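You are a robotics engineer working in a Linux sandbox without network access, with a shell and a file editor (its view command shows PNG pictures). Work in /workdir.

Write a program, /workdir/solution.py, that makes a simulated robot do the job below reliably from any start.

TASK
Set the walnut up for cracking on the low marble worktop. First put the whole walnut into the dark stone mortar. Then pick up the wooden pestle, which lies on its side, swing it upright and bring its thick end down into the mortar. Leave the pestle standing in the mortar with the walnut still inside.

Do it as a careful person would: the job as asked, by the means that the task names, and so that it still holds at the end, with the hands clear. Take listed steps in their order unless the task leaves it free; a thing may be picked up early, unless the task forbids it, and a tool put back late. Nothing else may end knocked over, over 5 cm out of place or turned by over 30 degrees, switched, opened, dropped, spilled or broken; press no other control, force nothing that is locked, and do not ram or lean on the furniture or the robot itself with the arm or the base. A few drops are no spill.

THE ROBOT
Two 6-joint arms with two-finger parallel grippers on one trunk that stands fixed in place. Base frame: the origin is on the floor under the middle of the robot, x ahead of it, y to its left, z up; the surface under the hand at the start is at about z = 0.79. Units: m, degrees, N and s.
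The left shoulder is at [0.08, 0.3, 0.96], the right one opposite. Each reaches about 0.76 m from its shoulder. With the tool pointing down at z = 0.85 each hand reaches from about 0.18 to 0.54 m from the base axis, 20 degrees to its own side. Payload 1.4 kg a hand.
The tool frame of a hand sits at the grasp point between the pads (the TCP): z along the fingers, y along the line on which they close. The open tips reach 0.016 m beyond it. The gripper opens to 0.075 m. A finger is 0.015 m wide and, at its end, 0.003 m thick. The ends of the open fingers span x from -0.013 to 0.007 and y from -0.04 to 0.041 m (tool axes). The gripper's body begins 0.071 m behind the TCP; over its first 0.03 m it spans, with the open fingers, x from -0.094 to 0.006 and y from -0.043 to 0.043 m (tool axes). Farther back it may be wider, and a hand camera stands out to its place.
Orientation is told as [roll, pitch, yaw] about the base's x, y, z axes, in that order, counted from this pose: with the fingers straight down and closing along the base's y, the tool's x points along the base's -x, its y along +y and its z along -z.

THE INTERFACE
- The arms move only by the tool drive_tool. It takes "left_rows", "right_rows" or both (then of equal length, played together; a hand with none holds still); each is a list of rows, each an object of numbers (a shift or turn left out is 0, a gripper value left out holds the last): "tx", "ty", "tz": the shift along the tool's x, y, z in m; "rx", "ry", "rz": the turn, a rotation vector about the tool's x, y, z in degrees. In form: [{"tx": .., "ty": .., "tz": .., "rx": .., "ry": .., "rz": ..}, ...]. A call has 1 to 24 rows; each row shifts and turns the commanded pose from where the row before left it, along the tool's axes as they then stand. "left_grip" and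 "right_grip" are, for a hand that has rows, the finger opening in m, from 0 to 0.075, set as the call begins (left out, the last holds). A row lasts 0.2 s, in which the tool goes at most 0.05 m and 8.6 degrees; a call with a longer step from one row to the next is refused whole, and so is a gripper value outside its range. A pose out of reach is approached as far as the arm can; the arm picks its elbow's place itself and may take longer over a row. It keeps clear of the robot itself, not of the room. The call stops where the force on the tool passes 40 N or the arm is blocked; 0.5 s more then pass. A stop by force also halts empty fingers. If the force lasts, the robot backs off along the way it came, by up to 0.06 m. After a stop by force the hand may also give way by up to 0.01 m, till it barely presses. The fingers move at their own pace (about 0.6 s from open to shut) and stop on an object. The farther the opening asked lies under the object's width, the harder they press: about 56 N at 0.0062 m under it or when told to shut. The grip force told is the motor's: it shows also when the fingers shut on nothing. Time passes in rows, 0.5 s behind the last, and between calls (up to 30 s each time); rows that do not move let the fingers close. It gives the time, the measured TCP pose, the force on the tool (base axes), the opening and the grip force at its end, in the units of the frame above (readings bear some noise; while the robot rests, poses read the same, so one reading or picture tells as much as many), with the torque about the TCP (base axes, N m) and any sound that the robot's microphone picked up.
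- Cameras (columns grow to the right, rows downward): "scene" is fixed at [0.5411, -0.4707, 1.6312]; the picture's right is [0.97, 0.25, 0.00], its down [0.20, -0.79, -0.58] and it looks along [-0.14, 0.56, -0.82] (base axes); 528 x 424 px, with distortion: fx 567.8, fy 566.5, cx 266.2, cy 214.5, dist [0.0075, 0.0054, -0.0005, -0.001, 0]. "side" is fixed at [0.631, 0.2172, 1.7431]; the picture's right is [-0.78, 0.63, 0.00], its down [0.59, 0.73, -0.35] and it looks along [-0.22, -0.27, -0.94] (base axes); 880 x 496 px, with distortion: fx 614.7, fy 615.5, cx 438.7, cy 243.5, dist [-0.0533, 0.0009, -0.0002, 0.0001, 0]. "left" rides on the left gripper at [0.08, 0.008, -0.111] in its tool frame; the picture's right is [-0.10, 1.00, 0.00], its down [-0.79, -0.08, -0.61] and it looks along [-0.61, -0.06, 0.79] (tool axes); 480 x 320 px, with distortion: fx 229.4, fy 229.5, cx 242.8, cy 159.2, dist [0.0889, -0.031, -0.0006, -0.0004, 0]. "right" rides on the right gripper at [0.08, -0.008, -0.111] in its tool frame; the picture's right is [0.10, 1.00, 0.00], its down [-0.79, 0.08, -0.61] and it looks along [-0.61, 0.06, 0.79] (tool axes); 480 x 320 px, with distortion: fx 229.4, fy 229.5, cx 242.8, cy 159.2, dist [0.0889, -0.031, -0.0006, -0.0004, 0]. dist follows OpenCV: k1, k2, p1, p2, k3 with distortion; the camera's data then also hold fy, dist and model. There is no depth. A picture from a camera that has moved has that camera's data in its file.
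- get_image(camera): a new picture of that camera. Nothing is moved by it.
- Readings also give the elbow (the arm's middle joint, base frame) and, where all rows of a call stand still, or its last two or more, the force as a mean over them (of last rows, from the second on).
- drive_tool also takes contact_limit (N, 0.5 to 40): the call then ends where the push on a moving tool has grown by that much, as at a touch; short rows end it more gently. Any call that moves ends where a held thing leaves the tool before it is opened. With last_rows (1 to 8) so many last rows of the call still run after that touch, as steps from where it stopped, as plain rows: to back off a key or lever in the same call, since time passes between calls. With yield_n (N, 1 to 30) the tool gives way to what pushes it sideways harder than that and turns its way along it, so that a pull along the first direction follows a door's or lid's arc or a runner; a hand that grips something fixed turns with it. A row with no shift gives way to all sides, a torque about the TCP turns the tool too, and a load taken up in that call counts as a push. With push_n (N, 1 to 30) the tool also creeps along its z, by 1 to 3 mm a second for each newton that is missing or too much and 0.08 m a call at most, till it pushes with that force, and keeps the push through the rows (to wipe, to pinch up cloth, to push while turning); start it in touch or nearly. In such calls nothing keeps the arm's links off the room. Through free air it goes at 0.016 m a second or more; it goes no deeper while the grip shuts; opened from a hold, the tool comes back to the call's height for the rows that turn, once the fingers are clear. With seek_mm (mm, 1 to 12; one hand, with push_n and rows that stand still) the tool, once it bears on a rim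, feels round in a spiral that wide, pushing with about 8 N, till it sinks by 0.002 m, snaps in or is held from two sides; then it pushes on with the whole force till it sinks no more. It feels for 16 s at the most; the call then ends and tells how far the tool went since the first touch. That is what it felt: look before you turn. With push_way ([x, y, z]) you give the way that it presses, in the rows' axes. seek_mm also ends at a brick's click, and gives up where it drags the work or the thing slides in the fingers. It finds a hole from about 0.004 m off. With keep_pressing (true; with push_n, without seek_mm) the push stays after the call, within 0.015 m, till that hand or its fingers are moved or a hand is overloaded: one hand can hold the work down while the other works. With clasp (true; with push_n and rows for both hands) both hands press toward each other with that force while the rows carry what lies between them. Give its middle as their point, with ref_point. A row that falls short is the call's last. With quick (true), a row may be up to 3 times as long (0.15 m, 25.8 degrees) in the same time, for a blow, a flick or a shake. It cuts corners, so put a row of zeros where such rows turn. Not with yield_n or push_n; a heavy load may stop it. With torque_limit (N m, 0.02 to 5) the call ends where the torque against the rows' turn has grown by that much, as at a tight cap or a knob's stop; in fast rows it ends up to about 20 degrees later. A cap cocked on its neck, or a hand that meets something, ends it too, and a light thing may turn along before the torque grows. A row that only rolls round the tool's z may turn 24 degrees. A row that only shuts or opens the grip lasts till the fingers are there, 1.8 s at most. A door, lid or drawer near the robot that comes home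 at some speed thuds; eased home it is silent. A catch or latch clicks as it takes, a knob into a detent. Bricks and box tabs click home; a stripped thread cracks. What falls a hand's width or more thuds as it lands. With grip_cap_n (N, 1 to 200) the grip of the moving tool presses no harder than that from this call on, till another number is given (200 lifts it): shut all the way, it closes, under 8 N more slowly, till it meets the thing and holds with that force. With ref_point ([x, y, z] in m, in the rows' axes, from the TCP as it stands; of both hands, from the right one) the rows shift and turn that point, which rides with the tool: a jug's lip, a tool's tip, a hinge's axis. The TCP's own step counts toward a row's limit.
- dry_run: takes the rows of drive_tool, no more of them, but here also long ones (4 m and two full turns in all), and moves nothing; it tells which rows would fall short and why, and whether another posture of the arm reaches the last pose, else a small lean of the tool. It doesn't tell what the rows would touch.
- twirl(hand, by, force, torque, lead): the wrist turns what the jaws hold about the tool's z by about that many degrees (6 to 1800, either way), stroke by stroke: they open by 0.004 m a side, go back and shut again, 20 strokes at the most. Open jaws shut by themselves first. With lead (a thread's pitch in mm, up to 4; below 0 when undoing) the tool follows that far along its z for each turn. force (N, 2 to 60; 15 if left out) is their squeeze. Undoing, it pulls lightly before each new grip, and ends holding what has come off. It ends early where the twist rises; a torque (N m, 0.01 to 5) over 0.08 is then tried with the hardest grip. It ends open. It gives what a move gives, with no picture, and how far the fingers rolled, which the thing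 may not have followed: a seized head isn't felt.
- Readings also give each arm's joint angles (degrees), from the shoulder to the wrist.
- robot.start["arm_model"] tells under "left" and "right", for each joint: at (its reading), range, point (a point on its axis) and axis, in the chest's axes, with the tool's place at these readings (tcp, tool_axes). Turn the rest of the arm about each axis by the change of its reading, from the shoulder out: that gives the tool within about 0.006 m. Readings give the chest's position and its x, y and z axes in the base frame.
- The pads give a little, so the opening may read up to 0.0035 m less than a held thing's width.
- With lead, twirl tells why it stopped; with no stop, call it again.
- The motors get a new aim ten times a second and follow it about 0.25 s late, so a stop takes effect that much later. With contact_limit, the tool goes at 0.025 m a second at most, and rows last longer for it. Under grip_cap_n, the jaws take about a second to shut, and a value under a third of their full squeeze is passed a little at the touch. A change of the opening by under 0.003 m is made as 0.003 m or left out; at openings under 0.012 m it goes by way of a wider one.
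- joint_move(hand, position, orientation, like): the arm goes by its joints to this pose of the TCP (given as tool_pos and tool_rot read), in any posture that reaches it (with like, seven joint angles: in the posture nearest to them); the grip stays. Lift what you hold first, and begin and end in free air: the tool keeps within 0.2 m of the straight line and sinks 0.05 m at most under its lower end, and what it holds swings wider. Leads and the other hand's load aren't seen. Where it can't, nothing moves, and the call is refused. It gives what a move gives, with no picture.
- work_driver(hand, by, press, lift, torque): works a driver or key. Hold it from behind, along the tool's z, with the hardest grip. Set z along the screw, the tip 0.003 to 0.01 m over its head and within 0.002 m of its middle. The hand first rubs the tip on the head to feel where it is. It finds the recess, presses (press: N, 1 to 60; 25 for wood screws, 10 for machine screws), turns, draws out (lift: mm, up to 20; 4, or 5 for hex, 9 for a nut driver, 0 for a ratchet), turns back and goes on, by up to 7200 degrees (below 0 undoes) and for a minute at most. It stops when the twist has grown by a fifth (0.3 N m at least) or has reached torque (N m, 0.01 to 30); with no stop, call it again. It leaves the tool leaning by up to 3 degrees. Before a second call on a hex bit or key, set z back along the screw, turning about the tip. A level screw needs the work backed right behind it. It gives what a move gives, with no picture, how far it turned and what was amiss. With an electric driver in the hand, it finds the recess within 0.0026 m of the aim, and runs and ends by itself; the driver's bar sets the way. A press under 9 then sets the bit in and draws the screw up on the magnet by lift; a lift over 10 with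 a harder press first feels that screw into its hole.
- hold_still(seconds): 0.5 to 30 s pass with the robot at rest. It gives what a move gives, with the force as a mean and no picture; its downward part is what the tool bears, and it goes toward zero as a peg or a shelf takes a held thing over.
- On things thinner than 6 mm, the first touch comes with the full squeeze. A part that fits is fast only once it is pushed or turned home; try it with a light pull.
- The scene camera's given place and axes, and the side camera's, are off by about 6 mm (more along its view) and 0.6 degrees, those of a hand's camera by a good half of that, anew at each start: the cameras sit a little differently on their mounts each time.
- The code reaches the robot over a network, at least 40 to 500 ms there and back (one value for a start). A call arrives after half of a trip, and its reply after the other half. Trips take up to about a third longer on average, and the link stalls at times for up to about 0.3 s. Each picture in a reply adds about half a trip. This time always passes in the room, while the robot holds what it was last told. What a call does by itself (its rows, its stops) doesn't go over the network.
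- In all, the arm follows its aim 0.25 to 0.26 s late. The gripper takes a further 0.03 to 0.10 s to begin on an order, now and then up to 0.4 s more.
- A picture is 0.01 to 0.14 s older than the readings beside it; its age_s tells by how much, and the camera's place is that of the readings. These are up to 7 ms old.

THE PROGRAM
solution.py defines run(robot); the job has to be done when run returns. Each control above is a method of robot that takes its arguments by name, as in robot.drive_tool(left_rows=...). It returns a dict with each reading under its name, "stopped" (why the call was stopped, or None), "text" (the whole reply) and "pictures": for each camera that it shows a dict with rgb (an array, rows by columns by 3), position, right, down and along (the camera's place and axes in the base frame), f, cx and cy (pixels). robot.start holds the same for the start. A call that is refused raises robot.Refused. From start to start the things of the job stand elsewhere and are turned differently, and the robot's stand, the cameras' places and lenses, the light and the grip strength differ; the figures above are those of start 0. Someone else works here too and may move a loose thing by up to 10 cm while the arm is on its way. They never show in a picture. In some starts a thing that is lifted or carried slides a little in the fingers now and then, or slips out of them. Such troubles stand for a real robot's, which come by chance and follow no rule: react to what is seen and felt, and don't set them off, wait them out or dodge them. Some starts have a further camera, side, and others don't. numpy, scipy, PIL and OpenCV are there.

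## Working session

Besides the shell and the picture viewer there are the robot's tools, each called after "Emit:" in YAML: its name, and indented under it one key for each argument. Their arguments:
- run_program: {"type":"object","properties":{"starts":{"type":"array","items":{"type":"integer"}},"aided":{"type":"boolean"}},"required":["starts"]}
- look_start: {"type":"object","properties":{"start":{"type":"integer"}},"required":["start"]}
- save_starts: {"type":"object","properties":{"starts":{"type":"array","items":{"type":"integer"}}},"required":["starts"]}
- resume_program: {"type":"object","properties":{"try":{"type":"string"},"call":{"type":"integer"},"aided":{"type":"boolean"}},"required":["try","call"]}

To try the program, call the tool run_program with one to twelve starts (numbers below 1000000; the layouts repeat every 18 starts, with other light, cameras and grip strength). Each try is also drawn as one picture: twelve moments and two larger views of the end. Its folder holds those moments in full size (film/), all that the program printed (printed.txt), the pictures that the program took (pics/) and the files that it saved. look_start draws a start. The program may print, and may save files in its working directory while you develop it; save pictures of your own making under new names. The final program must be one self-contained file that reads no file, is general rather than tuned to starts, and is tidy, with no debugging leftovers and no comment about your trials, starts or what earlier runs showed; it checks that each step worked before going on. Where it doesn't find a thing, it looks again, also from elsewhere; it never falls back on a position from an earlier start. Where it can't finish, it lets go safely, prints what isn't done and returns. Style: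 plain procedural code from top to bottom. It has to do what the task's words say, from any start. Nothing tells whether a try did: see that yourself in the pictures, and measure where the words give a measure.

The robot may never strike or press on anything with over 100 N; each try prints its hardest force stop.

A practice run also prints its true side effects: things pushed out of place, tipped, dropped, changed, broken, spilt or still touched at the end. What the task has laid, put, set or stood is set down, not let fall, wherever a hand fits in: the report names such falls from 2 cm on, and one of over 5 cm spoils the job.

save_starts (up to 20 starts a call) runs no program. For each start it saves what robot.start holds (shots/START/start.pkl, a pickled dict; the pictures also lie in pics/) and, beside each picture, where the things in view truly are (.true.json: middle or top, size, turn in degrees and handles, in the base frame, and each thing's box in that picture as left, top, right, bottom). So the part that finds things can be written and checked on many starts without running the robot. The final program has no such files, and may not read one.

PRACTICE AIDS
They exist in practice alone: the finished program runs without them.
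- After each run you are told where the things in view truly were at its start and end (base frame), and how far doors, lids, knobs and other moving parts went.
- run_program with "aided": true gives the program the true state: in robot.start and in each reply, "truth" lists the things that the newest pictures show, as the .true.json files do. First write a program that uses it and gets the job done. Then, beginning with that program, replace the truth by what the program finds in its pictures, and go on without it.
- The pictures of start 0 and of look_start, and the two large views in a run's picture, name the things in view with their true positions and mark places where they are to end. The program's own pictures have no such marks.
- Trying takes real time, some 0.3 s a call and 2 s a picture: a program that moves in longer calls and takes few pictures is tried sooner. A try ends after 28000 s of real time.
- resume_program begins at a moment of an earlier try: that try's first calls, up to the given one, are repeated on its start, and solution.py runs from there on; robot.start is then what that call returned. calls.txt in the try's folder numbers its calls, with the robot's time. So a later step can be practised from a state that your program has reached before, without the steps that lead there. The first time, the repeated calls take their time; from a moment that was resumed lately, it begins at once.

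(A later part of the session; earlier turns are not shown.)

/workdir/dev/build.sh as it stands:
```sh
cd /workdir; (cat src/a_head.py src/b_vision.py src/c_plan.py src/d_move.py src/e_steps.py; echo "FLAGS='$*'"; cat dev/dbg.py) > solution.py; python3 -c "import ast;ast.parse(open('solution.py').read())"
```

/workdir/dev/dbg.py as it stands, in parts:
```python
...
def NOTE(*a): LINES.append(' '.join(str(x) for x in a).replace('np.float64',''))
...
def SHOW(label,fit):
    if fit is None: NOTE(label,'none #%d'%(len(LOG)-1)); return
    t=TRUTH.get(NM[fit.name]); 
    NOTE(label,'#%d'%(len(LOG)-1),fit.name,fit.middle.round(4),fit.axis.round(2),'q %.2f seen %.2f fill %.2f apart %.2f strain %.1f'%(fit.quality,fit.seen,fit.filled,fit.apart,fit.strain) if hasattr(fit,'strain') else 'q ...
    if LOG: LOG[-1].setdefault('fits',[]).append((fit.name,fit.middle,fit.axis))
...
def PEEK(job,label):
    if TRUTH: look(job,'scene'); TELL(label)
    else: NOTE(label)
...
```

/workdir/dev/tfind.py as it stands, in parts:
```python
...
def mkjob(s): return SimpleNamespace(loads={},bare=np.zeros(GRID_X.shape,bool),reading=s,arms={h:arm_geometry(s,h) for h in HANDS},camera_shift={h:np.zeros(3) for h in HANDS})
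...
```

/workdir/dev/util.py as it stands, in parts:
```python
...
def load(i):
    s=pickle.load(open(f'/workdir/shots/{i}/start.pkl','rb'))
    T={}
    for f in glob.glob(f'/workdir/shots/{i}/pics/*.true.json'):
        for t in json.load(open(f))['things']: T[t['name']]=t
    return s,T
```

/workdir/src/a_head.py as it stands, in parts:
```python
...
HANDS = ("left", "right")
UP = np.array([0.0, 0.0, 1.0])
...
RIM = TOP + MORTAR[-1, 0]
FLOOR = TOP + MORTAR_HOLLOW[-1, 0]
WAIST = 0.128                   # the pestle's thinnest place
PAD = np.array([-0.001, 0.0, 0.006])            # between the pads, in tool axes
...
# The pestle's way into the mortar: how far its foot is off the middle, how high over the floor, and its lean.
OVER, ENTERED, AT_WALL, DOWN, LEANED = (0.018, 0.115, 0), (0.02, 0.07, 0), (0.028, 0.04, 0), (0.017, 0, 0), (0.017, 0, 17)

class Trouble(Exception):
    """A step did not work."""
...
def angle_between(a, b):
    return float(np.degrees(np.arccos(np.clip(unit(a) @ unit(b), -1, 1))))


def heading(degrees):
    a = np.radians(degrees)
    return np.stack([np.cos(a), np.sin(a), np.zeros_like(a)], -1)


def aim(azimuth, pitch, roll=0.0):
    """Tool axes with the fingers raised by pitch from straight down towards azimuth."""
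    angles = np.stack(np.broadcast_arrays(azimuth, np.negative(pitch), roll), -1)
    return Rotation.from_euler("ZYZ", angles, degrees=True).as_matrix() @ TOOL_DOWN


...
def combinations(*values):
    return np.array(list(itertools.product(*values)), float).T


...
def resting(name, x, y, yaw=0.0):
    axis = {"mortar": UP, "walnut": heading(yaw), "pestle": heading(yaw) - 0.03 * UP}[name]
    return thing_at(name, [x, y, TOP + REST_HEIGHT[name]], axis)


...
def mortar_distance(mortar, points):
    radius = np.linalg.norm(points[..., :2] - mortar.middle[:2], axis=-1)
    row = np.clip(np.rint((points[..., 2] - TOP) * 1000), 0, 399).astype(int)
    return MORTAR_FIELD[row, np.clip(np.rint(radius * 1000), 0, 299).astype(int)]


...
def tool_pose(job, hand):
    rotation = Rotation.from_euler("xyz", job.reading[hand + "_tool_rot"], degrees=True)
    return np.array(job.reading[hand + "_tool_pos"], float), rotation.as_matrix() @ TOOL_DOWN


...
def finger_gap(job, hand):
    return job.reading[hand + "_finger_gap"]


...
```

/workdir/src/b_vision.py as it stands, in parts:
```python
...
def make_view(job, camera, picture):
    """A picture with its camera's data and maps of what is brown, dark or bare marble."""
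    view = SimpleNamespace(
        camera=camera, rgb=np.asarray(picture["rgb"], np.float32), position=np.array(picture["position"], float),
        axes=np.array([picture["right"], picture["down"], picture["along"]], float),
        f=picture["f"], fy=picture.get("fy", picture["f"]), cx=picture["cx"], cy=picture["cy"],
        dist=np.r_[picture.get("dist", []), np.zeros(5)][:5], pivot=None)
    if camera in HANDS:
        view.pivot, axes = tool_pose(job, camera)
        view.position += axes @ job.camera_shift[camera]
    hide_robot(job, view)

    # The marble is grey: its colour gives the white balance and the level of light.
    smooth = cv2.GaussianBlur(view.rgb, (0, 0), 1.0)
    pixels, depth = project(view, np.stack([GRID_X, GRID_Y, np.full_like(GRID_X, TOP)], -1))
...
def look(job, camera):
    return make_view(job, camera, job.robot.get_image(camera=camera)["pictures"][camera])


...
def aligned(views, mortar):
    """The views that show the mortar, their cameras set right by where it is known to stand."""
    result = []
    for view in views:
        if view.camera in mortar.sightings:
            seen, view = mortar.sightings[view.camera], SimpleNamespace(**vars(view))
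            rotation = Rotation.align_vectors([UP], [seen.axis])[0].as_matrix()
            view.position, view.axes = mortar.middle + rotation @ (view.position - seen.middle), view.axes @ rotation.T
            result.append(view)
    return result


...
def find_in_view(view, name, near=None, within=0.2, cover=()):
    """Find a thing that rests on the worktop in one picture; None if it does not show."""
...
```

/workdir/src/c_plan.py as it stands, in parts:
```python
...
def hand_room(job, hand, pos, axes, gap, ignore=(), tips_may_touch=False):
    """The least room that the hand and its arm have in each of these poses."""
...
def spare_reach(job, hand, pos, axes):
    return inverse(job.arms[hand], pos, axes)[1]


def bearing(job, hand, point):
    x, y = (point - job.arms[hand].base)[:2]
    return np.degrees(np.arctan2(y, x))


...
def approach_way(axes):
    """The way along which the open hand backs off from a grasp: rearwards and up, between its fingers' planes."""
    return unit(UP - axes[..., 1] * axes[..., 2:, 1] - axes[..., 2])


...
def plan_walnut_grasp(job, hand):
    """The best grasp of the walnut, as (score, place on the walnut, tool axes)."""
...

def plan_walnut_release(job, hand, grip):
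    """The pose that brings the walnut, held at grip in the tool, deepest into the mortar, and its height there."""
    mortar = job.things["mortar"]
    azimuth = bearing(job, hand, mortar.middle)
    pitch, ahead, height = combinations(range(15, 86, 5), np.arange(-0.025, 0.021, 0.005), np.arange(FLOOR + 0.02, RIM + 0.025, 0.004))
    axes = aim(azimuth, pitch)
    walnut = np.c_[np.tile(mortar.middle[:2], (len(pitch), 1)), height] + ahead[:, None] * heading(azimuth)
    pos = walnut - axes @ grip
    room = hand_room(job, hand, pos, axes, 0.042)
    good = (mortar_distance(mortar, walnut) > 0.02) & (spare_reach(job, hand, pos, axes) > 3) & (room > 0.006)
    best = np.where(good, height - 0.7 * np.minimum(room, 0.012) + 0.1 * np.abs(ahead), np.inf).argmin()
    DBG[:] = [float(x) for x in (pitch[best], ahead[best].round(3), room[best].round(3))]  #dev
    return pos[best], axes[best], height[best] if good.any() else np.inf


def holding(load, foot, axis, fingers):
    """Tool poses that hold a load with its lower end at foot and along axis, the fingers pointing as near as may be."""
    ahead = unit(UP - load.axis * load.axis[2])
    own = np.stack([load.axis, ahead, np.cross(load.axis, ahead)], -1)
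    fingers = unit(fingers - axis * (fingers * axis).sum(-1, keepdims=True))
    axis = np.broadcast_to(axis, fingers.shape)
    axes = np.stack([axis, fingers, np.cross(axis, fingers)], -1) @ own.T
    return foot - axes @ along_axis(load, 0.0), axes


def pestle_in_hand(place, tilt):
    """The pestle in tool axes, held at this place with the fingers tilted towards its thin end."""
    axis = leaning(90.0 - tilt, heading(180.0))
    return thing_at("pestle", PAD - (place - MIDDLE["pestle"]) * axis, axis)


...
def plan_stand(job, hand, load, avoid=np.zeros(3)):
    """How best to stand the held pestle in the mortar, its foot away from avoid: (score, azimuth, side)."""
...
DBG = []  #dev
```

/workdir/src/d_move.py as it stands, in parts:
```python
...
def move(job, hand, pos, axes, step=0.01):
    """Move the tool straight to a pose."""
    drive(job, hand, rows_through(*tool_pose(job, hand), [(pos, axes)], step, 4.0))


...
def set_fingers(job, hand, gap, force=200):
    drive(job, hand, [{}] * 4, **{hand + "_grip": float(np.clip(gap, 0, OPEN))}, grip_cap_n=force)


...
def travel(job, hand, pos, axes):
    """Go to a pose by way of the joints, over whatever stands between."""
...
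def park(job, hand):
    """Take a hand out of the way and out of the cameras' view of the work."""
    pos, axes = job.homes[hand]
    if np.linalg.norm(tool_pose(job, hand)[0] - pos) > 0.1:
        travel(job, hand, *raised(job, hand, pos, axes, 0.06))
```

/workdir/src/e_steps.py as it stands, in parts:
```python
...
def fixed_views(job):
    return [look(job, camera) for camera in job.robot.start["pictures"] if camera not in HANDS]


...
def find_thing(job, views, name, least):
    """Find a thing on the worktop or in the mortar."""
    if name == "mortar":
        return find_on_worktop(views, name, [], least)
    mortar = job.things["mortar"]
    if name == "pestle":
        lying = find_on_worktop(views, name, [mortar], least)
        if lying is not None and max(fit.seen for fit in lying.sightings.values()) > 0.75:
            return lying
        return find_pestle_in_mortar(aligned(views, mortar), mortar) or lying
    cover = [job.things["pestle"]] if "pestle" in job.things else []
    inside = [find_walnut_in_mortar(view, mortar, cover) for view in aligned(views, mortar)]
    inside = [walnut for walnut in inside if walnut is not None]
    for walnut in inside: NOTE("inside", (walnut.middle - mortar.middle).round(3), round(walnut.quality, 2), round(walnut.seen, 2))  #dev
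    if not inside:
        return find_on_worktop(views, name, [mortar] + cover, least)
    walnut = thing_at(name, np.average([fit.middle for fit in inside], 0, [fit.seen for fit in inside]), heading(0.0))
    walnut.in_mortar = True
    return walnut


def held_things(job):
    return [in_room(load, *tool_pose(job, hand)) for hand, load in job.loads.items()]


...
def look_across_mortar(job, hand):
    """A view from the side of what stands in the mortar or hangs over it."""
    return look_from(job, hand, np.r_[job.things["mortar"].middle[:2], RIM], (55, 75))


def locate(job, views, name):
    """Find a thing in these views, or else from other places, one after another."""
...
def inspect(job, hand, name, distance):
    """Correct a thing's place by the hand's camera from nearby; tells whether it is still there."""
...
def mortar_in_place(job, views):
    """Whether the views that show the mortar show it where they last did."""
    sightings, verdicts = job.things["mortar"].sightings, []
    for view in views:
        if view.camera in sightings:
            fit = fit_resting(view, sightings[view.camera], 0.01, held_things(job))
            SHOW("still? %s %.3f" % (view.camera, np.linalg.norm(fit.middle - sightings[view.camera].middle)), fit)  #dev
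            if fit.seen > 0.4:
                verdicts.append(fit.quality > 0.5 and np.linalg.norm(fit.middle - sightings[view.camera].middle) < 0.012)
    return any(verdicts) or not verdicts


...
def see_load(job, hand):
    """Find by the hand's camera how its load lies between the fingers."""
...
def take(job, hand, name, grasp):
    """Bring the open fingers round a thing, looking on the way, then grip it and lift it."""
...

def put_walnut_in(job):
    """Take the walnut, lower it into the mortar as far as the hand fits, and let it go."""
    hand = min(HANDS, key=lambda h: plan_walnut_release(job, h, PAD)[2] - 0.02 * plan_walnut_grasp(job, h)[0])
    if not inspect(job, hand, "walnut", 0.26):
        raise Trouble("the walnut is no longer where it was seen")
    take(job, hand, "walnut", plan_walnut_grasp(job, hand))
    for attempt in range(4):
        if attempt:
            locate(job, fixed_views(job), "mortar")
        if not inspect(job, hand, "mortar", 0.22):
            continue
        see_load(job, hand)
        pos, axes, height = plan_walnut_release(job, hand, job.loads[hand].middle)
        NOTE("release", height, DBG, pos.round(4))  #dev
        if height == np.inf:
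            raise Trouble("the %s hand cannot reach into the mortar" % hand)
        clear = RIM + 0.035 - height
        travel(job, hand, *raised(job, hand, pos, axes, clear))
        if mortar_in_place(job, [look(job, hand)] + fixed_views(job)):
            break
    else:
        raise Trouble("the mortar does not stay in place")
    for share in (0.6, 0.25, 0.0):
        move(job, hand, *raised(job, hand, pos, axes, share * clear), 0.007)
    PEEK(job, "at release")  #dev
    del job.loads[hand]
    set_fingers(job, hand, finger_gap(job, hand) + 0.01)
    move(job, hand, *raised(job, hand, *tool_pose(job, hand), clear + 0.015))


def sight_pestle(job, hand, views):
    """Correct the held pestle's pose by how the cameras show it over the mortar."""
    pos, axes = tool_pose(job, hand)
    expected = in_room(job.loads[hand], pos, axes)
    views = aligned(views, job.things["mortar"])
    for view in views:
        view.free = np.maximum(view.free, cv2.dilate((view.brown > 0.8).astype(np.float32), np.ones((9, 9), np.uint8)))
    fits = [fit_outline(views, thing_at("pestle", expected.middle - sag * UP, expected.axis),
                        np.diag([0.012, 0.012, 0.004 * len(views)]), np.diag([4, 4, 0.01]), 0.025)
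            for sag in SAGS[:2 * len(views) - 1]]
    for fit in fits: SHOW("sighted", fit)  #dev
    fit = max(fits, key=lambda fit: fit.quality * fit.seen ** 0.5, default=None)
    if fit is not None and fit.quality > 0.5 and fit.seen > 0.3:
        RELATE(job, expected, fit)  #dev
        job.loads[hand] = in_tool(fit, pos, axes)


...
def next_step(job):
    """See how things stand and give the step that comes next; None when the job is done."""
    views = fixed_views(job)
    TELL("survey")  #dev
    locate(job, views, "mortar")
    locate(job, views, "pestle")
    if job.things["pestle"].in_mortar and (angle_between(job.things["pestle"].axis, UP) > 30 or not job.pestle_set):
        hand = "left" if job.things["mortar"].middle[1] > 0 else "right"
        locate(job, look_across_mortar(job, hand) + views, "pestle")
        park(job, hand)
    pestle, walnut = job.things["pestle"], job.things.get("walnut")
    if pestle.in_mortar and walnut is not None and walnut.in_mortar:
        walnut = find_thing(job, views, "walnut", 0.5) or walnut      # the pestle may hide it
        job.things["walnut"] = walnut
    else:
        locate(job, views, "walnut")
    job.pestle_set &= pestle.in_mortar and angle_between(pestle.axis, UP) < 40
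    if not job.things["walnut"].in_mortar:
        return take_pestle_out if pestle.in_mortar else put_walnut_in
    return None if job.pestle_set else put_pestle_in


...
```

View /workdir/dev/a.png

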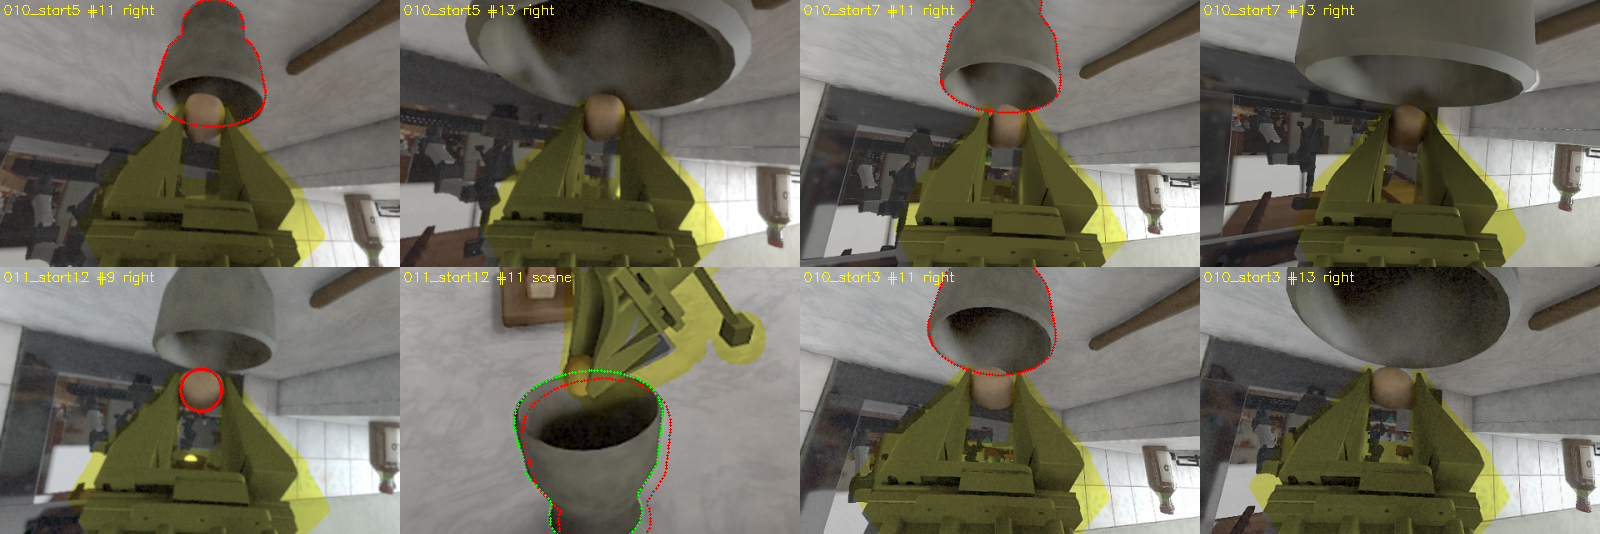

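```bash
cd /workdir && python3 - <<'E'
s=open('src/b_vision.py').read()
s=s.replace('''        if view.camera in mortar.sightings:
            seen, view = mortar.sightings[view.camera], SimpleNamespace(**vars(view))
''','''        seen = view.mortar if view.camera in HANDS else mortar.sightings.get(view.camera)
        if seen is not None:
            view = SimpleNamespace(**vars(view))
''').replace("[:5], pivot=None)","[:5], pivot=None, mortar=None)")
open('src/b_vision.py','w').write(s)

s=open('src/c_plan.py').read()
a=s.index('def plan_walnut_release'); b=s.index('def holding')
s=s[:a]+'''def plan_walnut_release(job, hand, grip):
    """How the walnut, held at grip in the tool, gets deepest into the mortar.

    Gives its height there, and the tool's place over the rim, its place at the end and its axes.
    """
    mortar = job.things["mortar"]
    azimuth = bearing(job, hand, mortar.middle)
    pitch, ahead, height = combinations(range(15, 86, 5), np.arange(-0.025, 0.021, 0.005), np.arange(FLOOR + 0.02, RIM, 0.004))
    axes = aim(azimuth, pitch)
    walnut = np.c_[np.tile(mortar.middle[:2], (len(pitch), 1)), height] + ahead[:, None] * heading(azimuth)
    pos, way = walnut - axes @ grip, approach_way(axes)
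    over = pos + way * ((RIM + 0.04 - height) / way[:, 2])[:, None]
    room = hand_room(job, hand, pos, axes, 0.042)
    spare = np.minimum(spare_reach(job, hand, pos, axes), spare_reach(job, hand, over, axes))
    good = (mortar_distance(mortar, walnut) > 0.022) & (spare > 3) & (room > 0.008)
    best = np.where(good, height - 0.7 * np.minimum(room, 0.014) + 0.2 * np.abs(ahead), np.inf).argmin()
    DBG[:] = [float(x) for x in (pitch[best], ahead[best].round(3), room[best].round(3))]  #dev
    return height[best] if good.any() else np.inf, over[best], pos[best], axes[best]


'''+s[b:]
open('src/c_plan.py','w').write(s)

s=open('src/e_steps.py').read()
a=s.index('def put_walnut_in'); b=s.index('def sight_pestle')
s=s[:a]+'''def put_walnut_in(job):
    """Take the walnut, lower it into the mortar as far as the hand fits, and let it go."""
    hand = min(HANDS, key=lambda h: min(plan_walnut_release(job, h, PAD)[0], 1.0) - 0.02 * plan_walnut_grasp(job, h)[0])
    if not inspect(job, hand, "walnut", 0.26):
        raise Trouble("the walnut is no longer where it was seen")
    take(job, hand, "walnut", plan_walnut_grasp(job, hand))
    for attempt in range(4):
        if attempt:
            locate(job, fixed_views(job), "mortar")
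        if not inspect(job, hand, "mortar", 0.22):
            continue
        see_load(job, hand)
        height, over, pos, axes = plan_walnut_release(job, hand, job.loads[hand].middle)
        NOTE("release", height, DBG, pos.round(4))  #dev
        if height == np.inf:
            raise Trouble("the %s hand cannot reach into the mortar" % hand)
        travel(job, hand, over, axes)
        if not mortar_in_place(job, [look(job, hand)] + fixed_views(job)):
            continue
        for share in (0.6, 0.25, 0.0):
            move(job, hand, pos + share * (over - pos), axes, 0.007)
        PEEK(job, "at release")  #dev
        if tool_pose(job, hand)[0][2] < pos[2] + 0.018:
            break
        move(job, hand, over, axes)
    else:
        raise Trouble("the walnut does not get into the mortar")
    del job.loads[hand]
    set_fingers(job, hand, finger_gap(job, hand) + 0.01)
    move(job, hand, over + 0.015 * UP, axes)


'''+s[b:]
s=s.replace('''        mortar = job.things["mortar"]
        mortar.sightings.pop(hand, None)
        seen = find_in_view(view, "mortar", mortar.middle, 0.06, held_things(job))
        SHOW("from hand", seen)  #dev
        if seen is not None:
            mortar.sightings[hand] = seen
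''','''        view.mortar = find_in_view(view, "mortar", job.things["mortar"].middle, 0.06, held_things(job))
        SHOW("from hand", view.mortar)  #dev
''')
s=s.replace("if fit.seen > 0.4:","if fit.seen > (0.25 if view.camera in HANDS else 0.4):")
s=s.replace("fit.quality > 0.5 and fit.seen > 0.3:","fit.quality > 0.4 and fit.seen > 0.3:")
s=s.replace('''    locate(job, views, "pestle")
    if job.things["pestle"].in_mortar and (angle_between(job.things["pestle"].axis, UP) > 30 or not job.pestle_set):
        hand = "left" if job.things["mortar"].middle[1] > 0 else "right"
        locate(job, look_across_mortar(job, hand) + views, "pestle")
        park(job, hand)
''','''    if not job.pestle_set:
        locate(job, views, "pestle")
    if job.pestle_set or job.things["pestle"].in_mortar:
        hand = "left" if job.things["mortar"].middle[1] > 0.1 else "right"
        views += look_across_mortar(job, hand)
        park(job, hand)
        locate(job, views, "pestle")
''')
open('src/e_steps.py','w').write(s)
s=open('src/a_head.py').read()
s=s.replace("(0.018, 0.115, 0)","(0.018, 0.135, 0)")
open('src/a_head.py','w').write(s)
E
cat > dev/t12.py <<'E'
import sys; sys.path.insert(0,'dev')
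from tfind import *
exec(open('src/c_plan.py').read())
s,T=load(0); job=mkjob(s)
print('release height/pitch, stand score per hand over mortar places')
for y in np.arange(.14,-.29,-.07):
    row=[]
    for x in np.arange(.36,.81,.055):
        job.things={'mortar':resting('mortar',x,y)}; c=[]
        r=min(plan_walnut_release(job,h,PAD)[0] for h in HANDS)
        c=[plan_stand(job,h,pestle_in_hand(WAIST,0))[0] for h in HANDS]
        row.append('%3s %4.1f %4.1f'%('%d'%((r-.836)*1e3) if r<9 else '--',*c))
    print('y %5.2f'%y,' |'.join(row))
E
python3 dev/t12.py; sh dev/build.sh
```

```text
release height/pitch, stand score per hand over mortar places
y  0.14  32  2.6  3.5 | 32  2.8  3.5 | 32  3.2  3.5 | 32  3.3  3.5 | 36  3.5  3.5 | 36  3.5  3.5 | 52  3.5  1.5 | 64  3.5 -inf | --  2.7 -inf
y  0.07  32  2.8  3.3 | 32  3.0  3.4 | 32  3.2  3.5 | 32  3.5  3.5 | 36  3.5  3.5 | 40  3.5  3.5 | 56  3.5  3.5 | 68  3.5 -inf | -- -inf -inf
y  0.00  32  3.1  3.1 | 32  3.2  3.2 | 32  3.4  3.4 | 36  3.5  3.5 | 36  3.5  3.5 | 52  3.5  3.5 | 60  3.5  3.5 | --  3.2  3.2 | -- -inf -inf
y -0.07  32  3.3  2.8 | 32  3.4  3.0 | 32  3.5  3.2 | 32  3.5  3.5 | 36  3.5  3.5 | 40  3.5  3.5 | 56  3.5  3.5 | 68 -inf  3.5 | -- -inf -inf
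y -0.14  32  3.5  2.6 | 32  3.5  2.8 | 32  3.5  3.2 | 32  3.5  3.3 | 36  3.5  3.5 | 36  3.5  3.5 | 52  1.5  3.5 | 64 -inf  3.5 | -- -inf  2.7
y -0.21  32  2.9  2.5 | 32  2.0  2.7 | 32  2.2  3.0 | 32  2.5  3.3 | 32  3.5  3.5 | 36  1.5  3.5 | 44 -inf  3.5 | 60 -inf  3.5 | -- -inf  3.3
y -0.28  32 -inf  0.8 | 32 -inf  2.7 | 32 -inf  3.0 | 32 -inf  3.2 | 32 -inf  3.5 | 36 -inf  3.5 | 44 -inf  3.5 | 60 -inf  3.5 | -- -inf  3.5
```

```bash
cd /workdir && ls && wc -l src/*.py dev/dbg.py && cat dev/build.sh && cat src/a_head.py
```

```text
dev
pics
runs
shots
solution.py
src
src_v1
src_v2
start0
  244 src/a_head.py
  395 src/b_vision.py
  217 src/c_plan.py
  101 src/d_move.py
  421 src/e_steps.py
   40 dev/dbg.py
 1418 total
cd /workdir; (cat src/a_head.py src/b_vision.py src/c_plan.py src/d_move.py src/e_steps.py; echo "FLAGS='$*'"; cat dev/dbg.py) > solution.py; python3 -c "import ast;ast.parse(open('solution.py').read())"
"""Put the walnut into the mortar, then stand the pestle in it, thick end down.

Things are found by their colour and outline, first in the fixed cameras and then
closely in the camera of the working hand.  Hand poses are chosen by searching for
reach and clearance.  Lengths are in m, angles in degrees, forces in N.
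"""
import itertools
from types import SimpleNamespace

import cv2
import numpy as np
from scipy.ndimage import map_coordinates
from scipy.spatial import cKDTree
from scipy.spatial.transform import Rotation

HANDS = ("left", "right")
UP = np.array([0.0, 0.0, 1.0])
TOOL_DOWN = np.diag([-1.0, 1.0, -1.0])
TOP = 0.79                      # height of the worktop
OPEN = 0.075                    # widest finger opening

# Round things as (place along the axis, radius), the pestle from its thick end.
MORTAR = np.array([(0, .0414), (.008, .041), (.022, .035), (.035, .042), (.066, .058), (.11, .063), (.116, .0615)])
MORTAR_HOLLOW = np.array([(.116, .055), (.07, .050), (.045, .036), (.0305, .026), (.0305, 0)])
PESTLE = np.array([(0, .008), (.013, .018), (.045, .0145), (.128, .010), (.183, .0128), (.195, .006)])
WALNUT = np.array([(.0175 * (1 - np.cos(a)), .0153 * np.sin(a)) for a in np.linspace(0.15, np.pi - 0.15, 11)])
PROFILES = {"mortar": MORTAR, "pestle": PESTLE, "walnut": WALNUT}
MIDDLE = {"mortar": 0.058, "pestle": 0.0975, "walnut": 0.0175}      # along the axis
REST_HEIGHT = {"mortar": 0.058, "pestle": 0.0165, "walnut": 0.0155}  # of the middle
# Corners of a finger's outline in its camera, from the outer side round the tip, off the pad's face.
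FINGER_EDGE = np.array([(.006, .0218, -.045), (.004, .0088, -.0083), (.0064, .0027, .0146), (.0064, 0, .0146),
                        (-.0036, 0, .0146), (-.0325, 0, -.016)])
RIM = TOP + MORTAR[-1, 0]
FLOOR = TOP + MORTAR_HOLLOW[-1, 0]
WAIST = 0.128                   # the pestle's thinnest place

PAD = np.array([-0.001, 0.0, 0.006])            # between the pads, in tool axes
OPENING = {"walnut": 0.065, "pestle": 0.06}
GRIP = 30
SAGS = (0.01, -0.005, 0.025)    # guesses at how much lower than read the held pestle hangs
LOOKOUTS = ((.5, -.15), (.5, .15), (.68, -.15), (.68, .15), (.55, -.4), (.5, .33))
# The pestle's way into the mortar: how far its foot is off the middle, how high over the floor, and its lean.
OVER, ENTERED, AT_WALL, DOWN, LEANED = (0.018, 0.135, 0), (0.02, 0.07, 0), (0.028, 0.04, 0), (0.017, 0, 0), (0.017, 0, 17)


class Trouble(Exception):
    """A step did not work."""


class Lost(Trouble):
    """A thing is nowhere to be seen."""


# ---------------------------------------------------------------- geometry

def unit(v):
    v = np.asarray(v, float)
    return v / np.maximum(np.linalg.norm(v, axis=-1, keepdims=True), 1e-12)


def turn(axis, degrees):
    return Rotation.from_rotvec(unit(axis) * np.radians(degrees)).as_matrix()


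def angle_between(a, b):
    return float(np.degrees(np.arccos(np.clip(unit(a) @ unit(b), -1, 1))))


def heading(degrees):
    a = np.radians(degrees)
    return np.stack([np.cos(a), np.sin(a), np.zeros_like(a)], -1)


def aim(azimuth, pitch, roll=0.0):
    """Tool axes with the fingers raised by pitch from straight down towards azimuth."""
    angles = np.stack(np.broadcast_arrays(azimuth, np.negative(pitch), roll), -1)
    return Rotation.from_euler("ZYZ", angles, degrees=True).as_matrix() @ TOOL_DOWN


def leaning(degrees, towards):
    """The upward direction, tipped by so many degrees towards a level direction."""
    a = np.radians(degrees)[..., None]
    return np.cos(a) * UP + np.sin(a) * towards


def combinations(*values):
    return np.array(list(itertools.product(*values)), float).T


def thing_at(name, middle, axis):
    return SimpleNamespace(name=name, middle=np.array(middle, float), axis=unit(axis), in_mortar=False, sightings={},
                           quality=0.0, seen=0.0, filled=0.0, apart=0.0)


def in_tool(thing, pos, axes):
    return thing_at(thing.name, axes.T @ (thing.middle - pos), axes.T @ thing.axis)


def in_room(load, pos, axes):
    return thing_at(load.name, pos + axes @ load.middle, axes @ load.axis)


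def resting(name, x, y, yaw=0.0):
    axis = {"mortar": UP, "walnut": heading(yaw), "pestle": heading(yaw) - 0.03 * UP}[name]
    return thing_at(name, [x, y, TOP + REST_HEIGHT[name]], axis)


def along_axis(thing, place):
    """The point of a thing's axis at this place of its profile."""
    return thing.middle + np.multiply.outer(np.asarray(place) - MIDDLE[thing.name], thing.axis)


def surface_rings(thing, count=48):
    profile = PROFILES[thing.name]
    place = np.unique(np.r_[profile[:, 0], np.arange(profile[0, 0], profile[-1, 0], 0.006)])
    radius = np.interp(place, *profile.T)
    u = unit(np.cross(thing.axis, np.eye(3)[np.abs(thing.axis).argmin()]))
    a = np.linspace(0, 2 * np.pi, count, endpoint=False)[:, None]
    circle = np.cos(a) * u + np.sin(a) * np.cross(thing.axis, u)
    return along_axis(thing, place)[:, None] + radius[:, None, None] * circle


# ---------------------------------------------------------------- the arms

def arm_geometry(start, hand):
    """Link lengths and joint ranges, from the robot's own description of the arm."""
    model = start["arm_model"][hand]
    point, tcp = np.array(model["point"]), np.array(model["tcp"])
    axes = np.array(model["tool_axes"]).T
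    roll_axis, swing_axis = np.array(model["axis"][6]), np.array(model["axis"][5])
    wrist = point[5] + swing_axis * ((point[6] - point[5]) @ swing_axis)
    wrist_in_tool = axes.T @ (point[6] + roll_axis * ((wrist - point[6]) @ roll_axis) - tcp)
    upper, fore = point[3] - point[1], point[4] - point[3]
    crook = model["at"][3] - angle_between(upper, fore)
    ranges = np.array(model["range"])[[1, 3, 4, 5, 6]] - np.array([0, 0, 0, 90, 0])[:, None]
    return SimpleNamespace(
        base=np.array(start["chest position"]) + [point[0, 0], point[0, 1], point[1, 2]],
        offset=np.linalg.norm((point[1] - point[0])[:2]), upper=np.linalg.norm(upper), fore=np.linalg.norm(fore),
        link=np.linalg.norm(wrist - point[4]), wrist=wrist_in_tool, crook=crook, ranges=ranges)


def inverse(arm, pos, axes):
    """Joint angles for tool poses, and how many degrees they stay inside the arm's limits."""
    wrist = pos + axes @ arm.wrist - arm.base
    azimuth = np.degrees(np.arctan2(wrist[..., 1], wrist[..., 0]))
    out, side = heading(azimuth), heading(azimuth + 90)
    x, y, z = axes[..., 0], axes[..., 1], axes[..., 2]
    pitch = np.arctan2((z * out).sum(-1), -z[..., 2])
    swing = np.degrees(np.arcsin(np.clip((z * side).sum(-1), -1, 1)))
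    back = -np.cos(pitch)[..., None] * out - np.sin(pitch)[..., None] * UP
    roll = np.degrees(np.arctan2(-(back * y).sum(-1), (back * x).sum(-1)))
    far = np.hypot(wrist[..., 0], wrist[..., 1]) - arm.offset - arm.link * np.sin(pitch)
    high = wrist[..., 2] + arm.link * np.cos(pitch)
    span = np.hypot(far, high)
    bend = np.arccos(np.clip((span ** 2 - arm.upper ** 2 - arm.fore ** 2) / (2 * arm.upper * arm.fore), -1, 1))
    shoulder = np.degrees(np.arctan2(far, high) - np.arctan2(arm.fore * np.sin(bend), arm.upper + arm.fore * np.cos(bend)))
    elbow = np.degrees(bend) + arm.crook
    joints = np.stack([azimuth, shoulder, elbow, 180 - np.degrees(pitch) - shoulder - elbow, swing, roll], -1)
    spare = np.minimum(joints[..., 1:] - arm.ranges[:, 0], arm.ranges[:, 1] - joints[..., 1:]).min(-1)
    return joints, np.minimum(spare, 1000 * (arm.upper + arm.fore - span))   # 1 mm of stretch counts as a degree


def forward(arm, joints):
    """Tool poses for joint angles, and balls (middle, radius) that cover the arm's links."""
    azimuth, shoulder, elbow, flex, swing, roll = np.moveaxis(joints, -1, 0)
    out = heading(azimuth)
    a = arm.base + arm.offset * out
    b = a + arm.upper * leaning(shoulder, out)
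    c = b + arm.fore * leaning(shoulder + elbow - arm.crook, out)
    total = shoulder + elbow + flex
    wrist = c + arm.link * leaning(total, out)
    angles = np.stack([azimuth, total - 180, swing, -roll], -1).reshape(-1, 4)
    axes = (Rotation.from_euler("ZYX", angles[:, :3], degrees=True)
            * Rotation.from_euler("Z", angles[:, 3:], degrees=True)).as_matrix() @ TOOL_DOWN
    axes = axes.reshape(joints.shape[:-1] + (3, 3))
    middles = [a + (b - a) * k / 5 for k in range(5)] + [b + (c - b) * k / 5 for k in range(6)]
    middles += [wrist, wrist + 0.05 * leaning(total - 90, out) - 0.02 * leaning(total, out)]
    return wrist - axes @ arm.wrist, axes, np.stack(middles, -2), np.full(len(middles), 0.045)


def finger_section(z, gap, side):
    """The four corners of a finger's cross-section at this place of the tool's z."""
    back = np.interp(z, [-.057, -.045, -.016, .016], [-.094, -.066, -.034, -.005])
    thick = np.interp(z, [-.057, -.045, -.008, .016], [.029, .022, .009, .003])
    return [(x, side * (gap / 2 + y), z) for x in (back, 0.007) for y in (0, thick)]


def hand_balls(hand, gap):
    """Points of the fingers and balls that cover the gripper and its camera, in tool axes."""
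    points = []
    for z, side in itertools.product(np.r_[np.linspace(0.016, -0.057, 11), -0.071], (-1, 1)):
        _, back, _, front = np.array(finger_section(z, gap, side))
        points += [(*p, 0.0) for p in (back, (back + front) / 2, front)]
    points += [(x, y, -0.08, 0.012) for x in (-0.084, -0.044, -0.004) for y in (-0.036, 0, 0.036)]
    points += [(-0.044, 0, z, 0.032) for z in (-0.105, -0.135)]
    side = 0.008 if hand == "left" else -0.008
    points += [(x, side, -0.114, 0.008) for x in np.arange(-0.01, 0.07, 0.015)] + [(0.086, side, -0.118, 0.019)]
    points = np.array(points)
    return points[:, :3], points[:, 3]


def mortar_field():
    """Signed distance to the mortar's wall on a millimetre grid of height and radius."""
    solid = np.zeros((400, 300), np.uint8)
    outline = np.vstack([[(0, 0)], MORTAR, MORTAR_HOLLOW])
    cv2.fillPoly(solid, [np.round(outline[:, ::-1] * 1000).astype(np.int32)], 1)
    outside = cv2.distanceTransform(1 - solid, cv2.DIST_L2, cv2.DIST_MASK_PRECISE)
    inside = cv2.distanceTransform(solid, cv2.DIST_L2, cv2.DIST_MASK_PRECISE)
    return (outside - inside) / 1000


MORTAR_FIELD = mortar_field()


def mortar_distance(mortar, points):
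    radius = np.linalg.norm(points[..., :2] - mortar.middle[:2], axis=-1)
    row = np.clip(np.rint((points[..., 2] - TOP) * 1000), 0, 399).astype(int)
    return MORTAR_FIELD[row, np.clip(np.rint(radius * 1000), 0, 299).astype(int)]


def pestle_distance(pestle, points):
    place = np.clip((points - pestle.middle) @ pestle.axis + MIDDLE["pestle"], 0.01, 0.185)
    return np.linalg.norm(points - along_axis(pestle, place), axis=-1) - np.interp(place, *PESTLE.T)


def tool_pose(job, hand):
    rotation = Rotation.from_euler("xyz", job.reading[hand + "_tool_rot"], degrees=True)
    return np.array(job.reading[hand + "_tool_pos"], float), rotation.as_matrix() @ TOOL_DOWN


def other(hand):
    return HANDS[hand == "left"]


def finger_gap(job, hand):
    return job.reading[hand + "_finger_gap"]


def robot_balls(job, hand):
    """Balls that cover one arm and its hand as they stand now."""
    pos, axes = tool_pose(job, hand)
    _, _, links, link_radii = forward(job.arms[hand], inverse(job.arms[hand], pos, axes)[0])
    points, radii = hand_balls(hand, finger_gap(job, hand))
    return np.vstack([links, pos + points @ axes.T]), np.r_[link_radii, radii]
```

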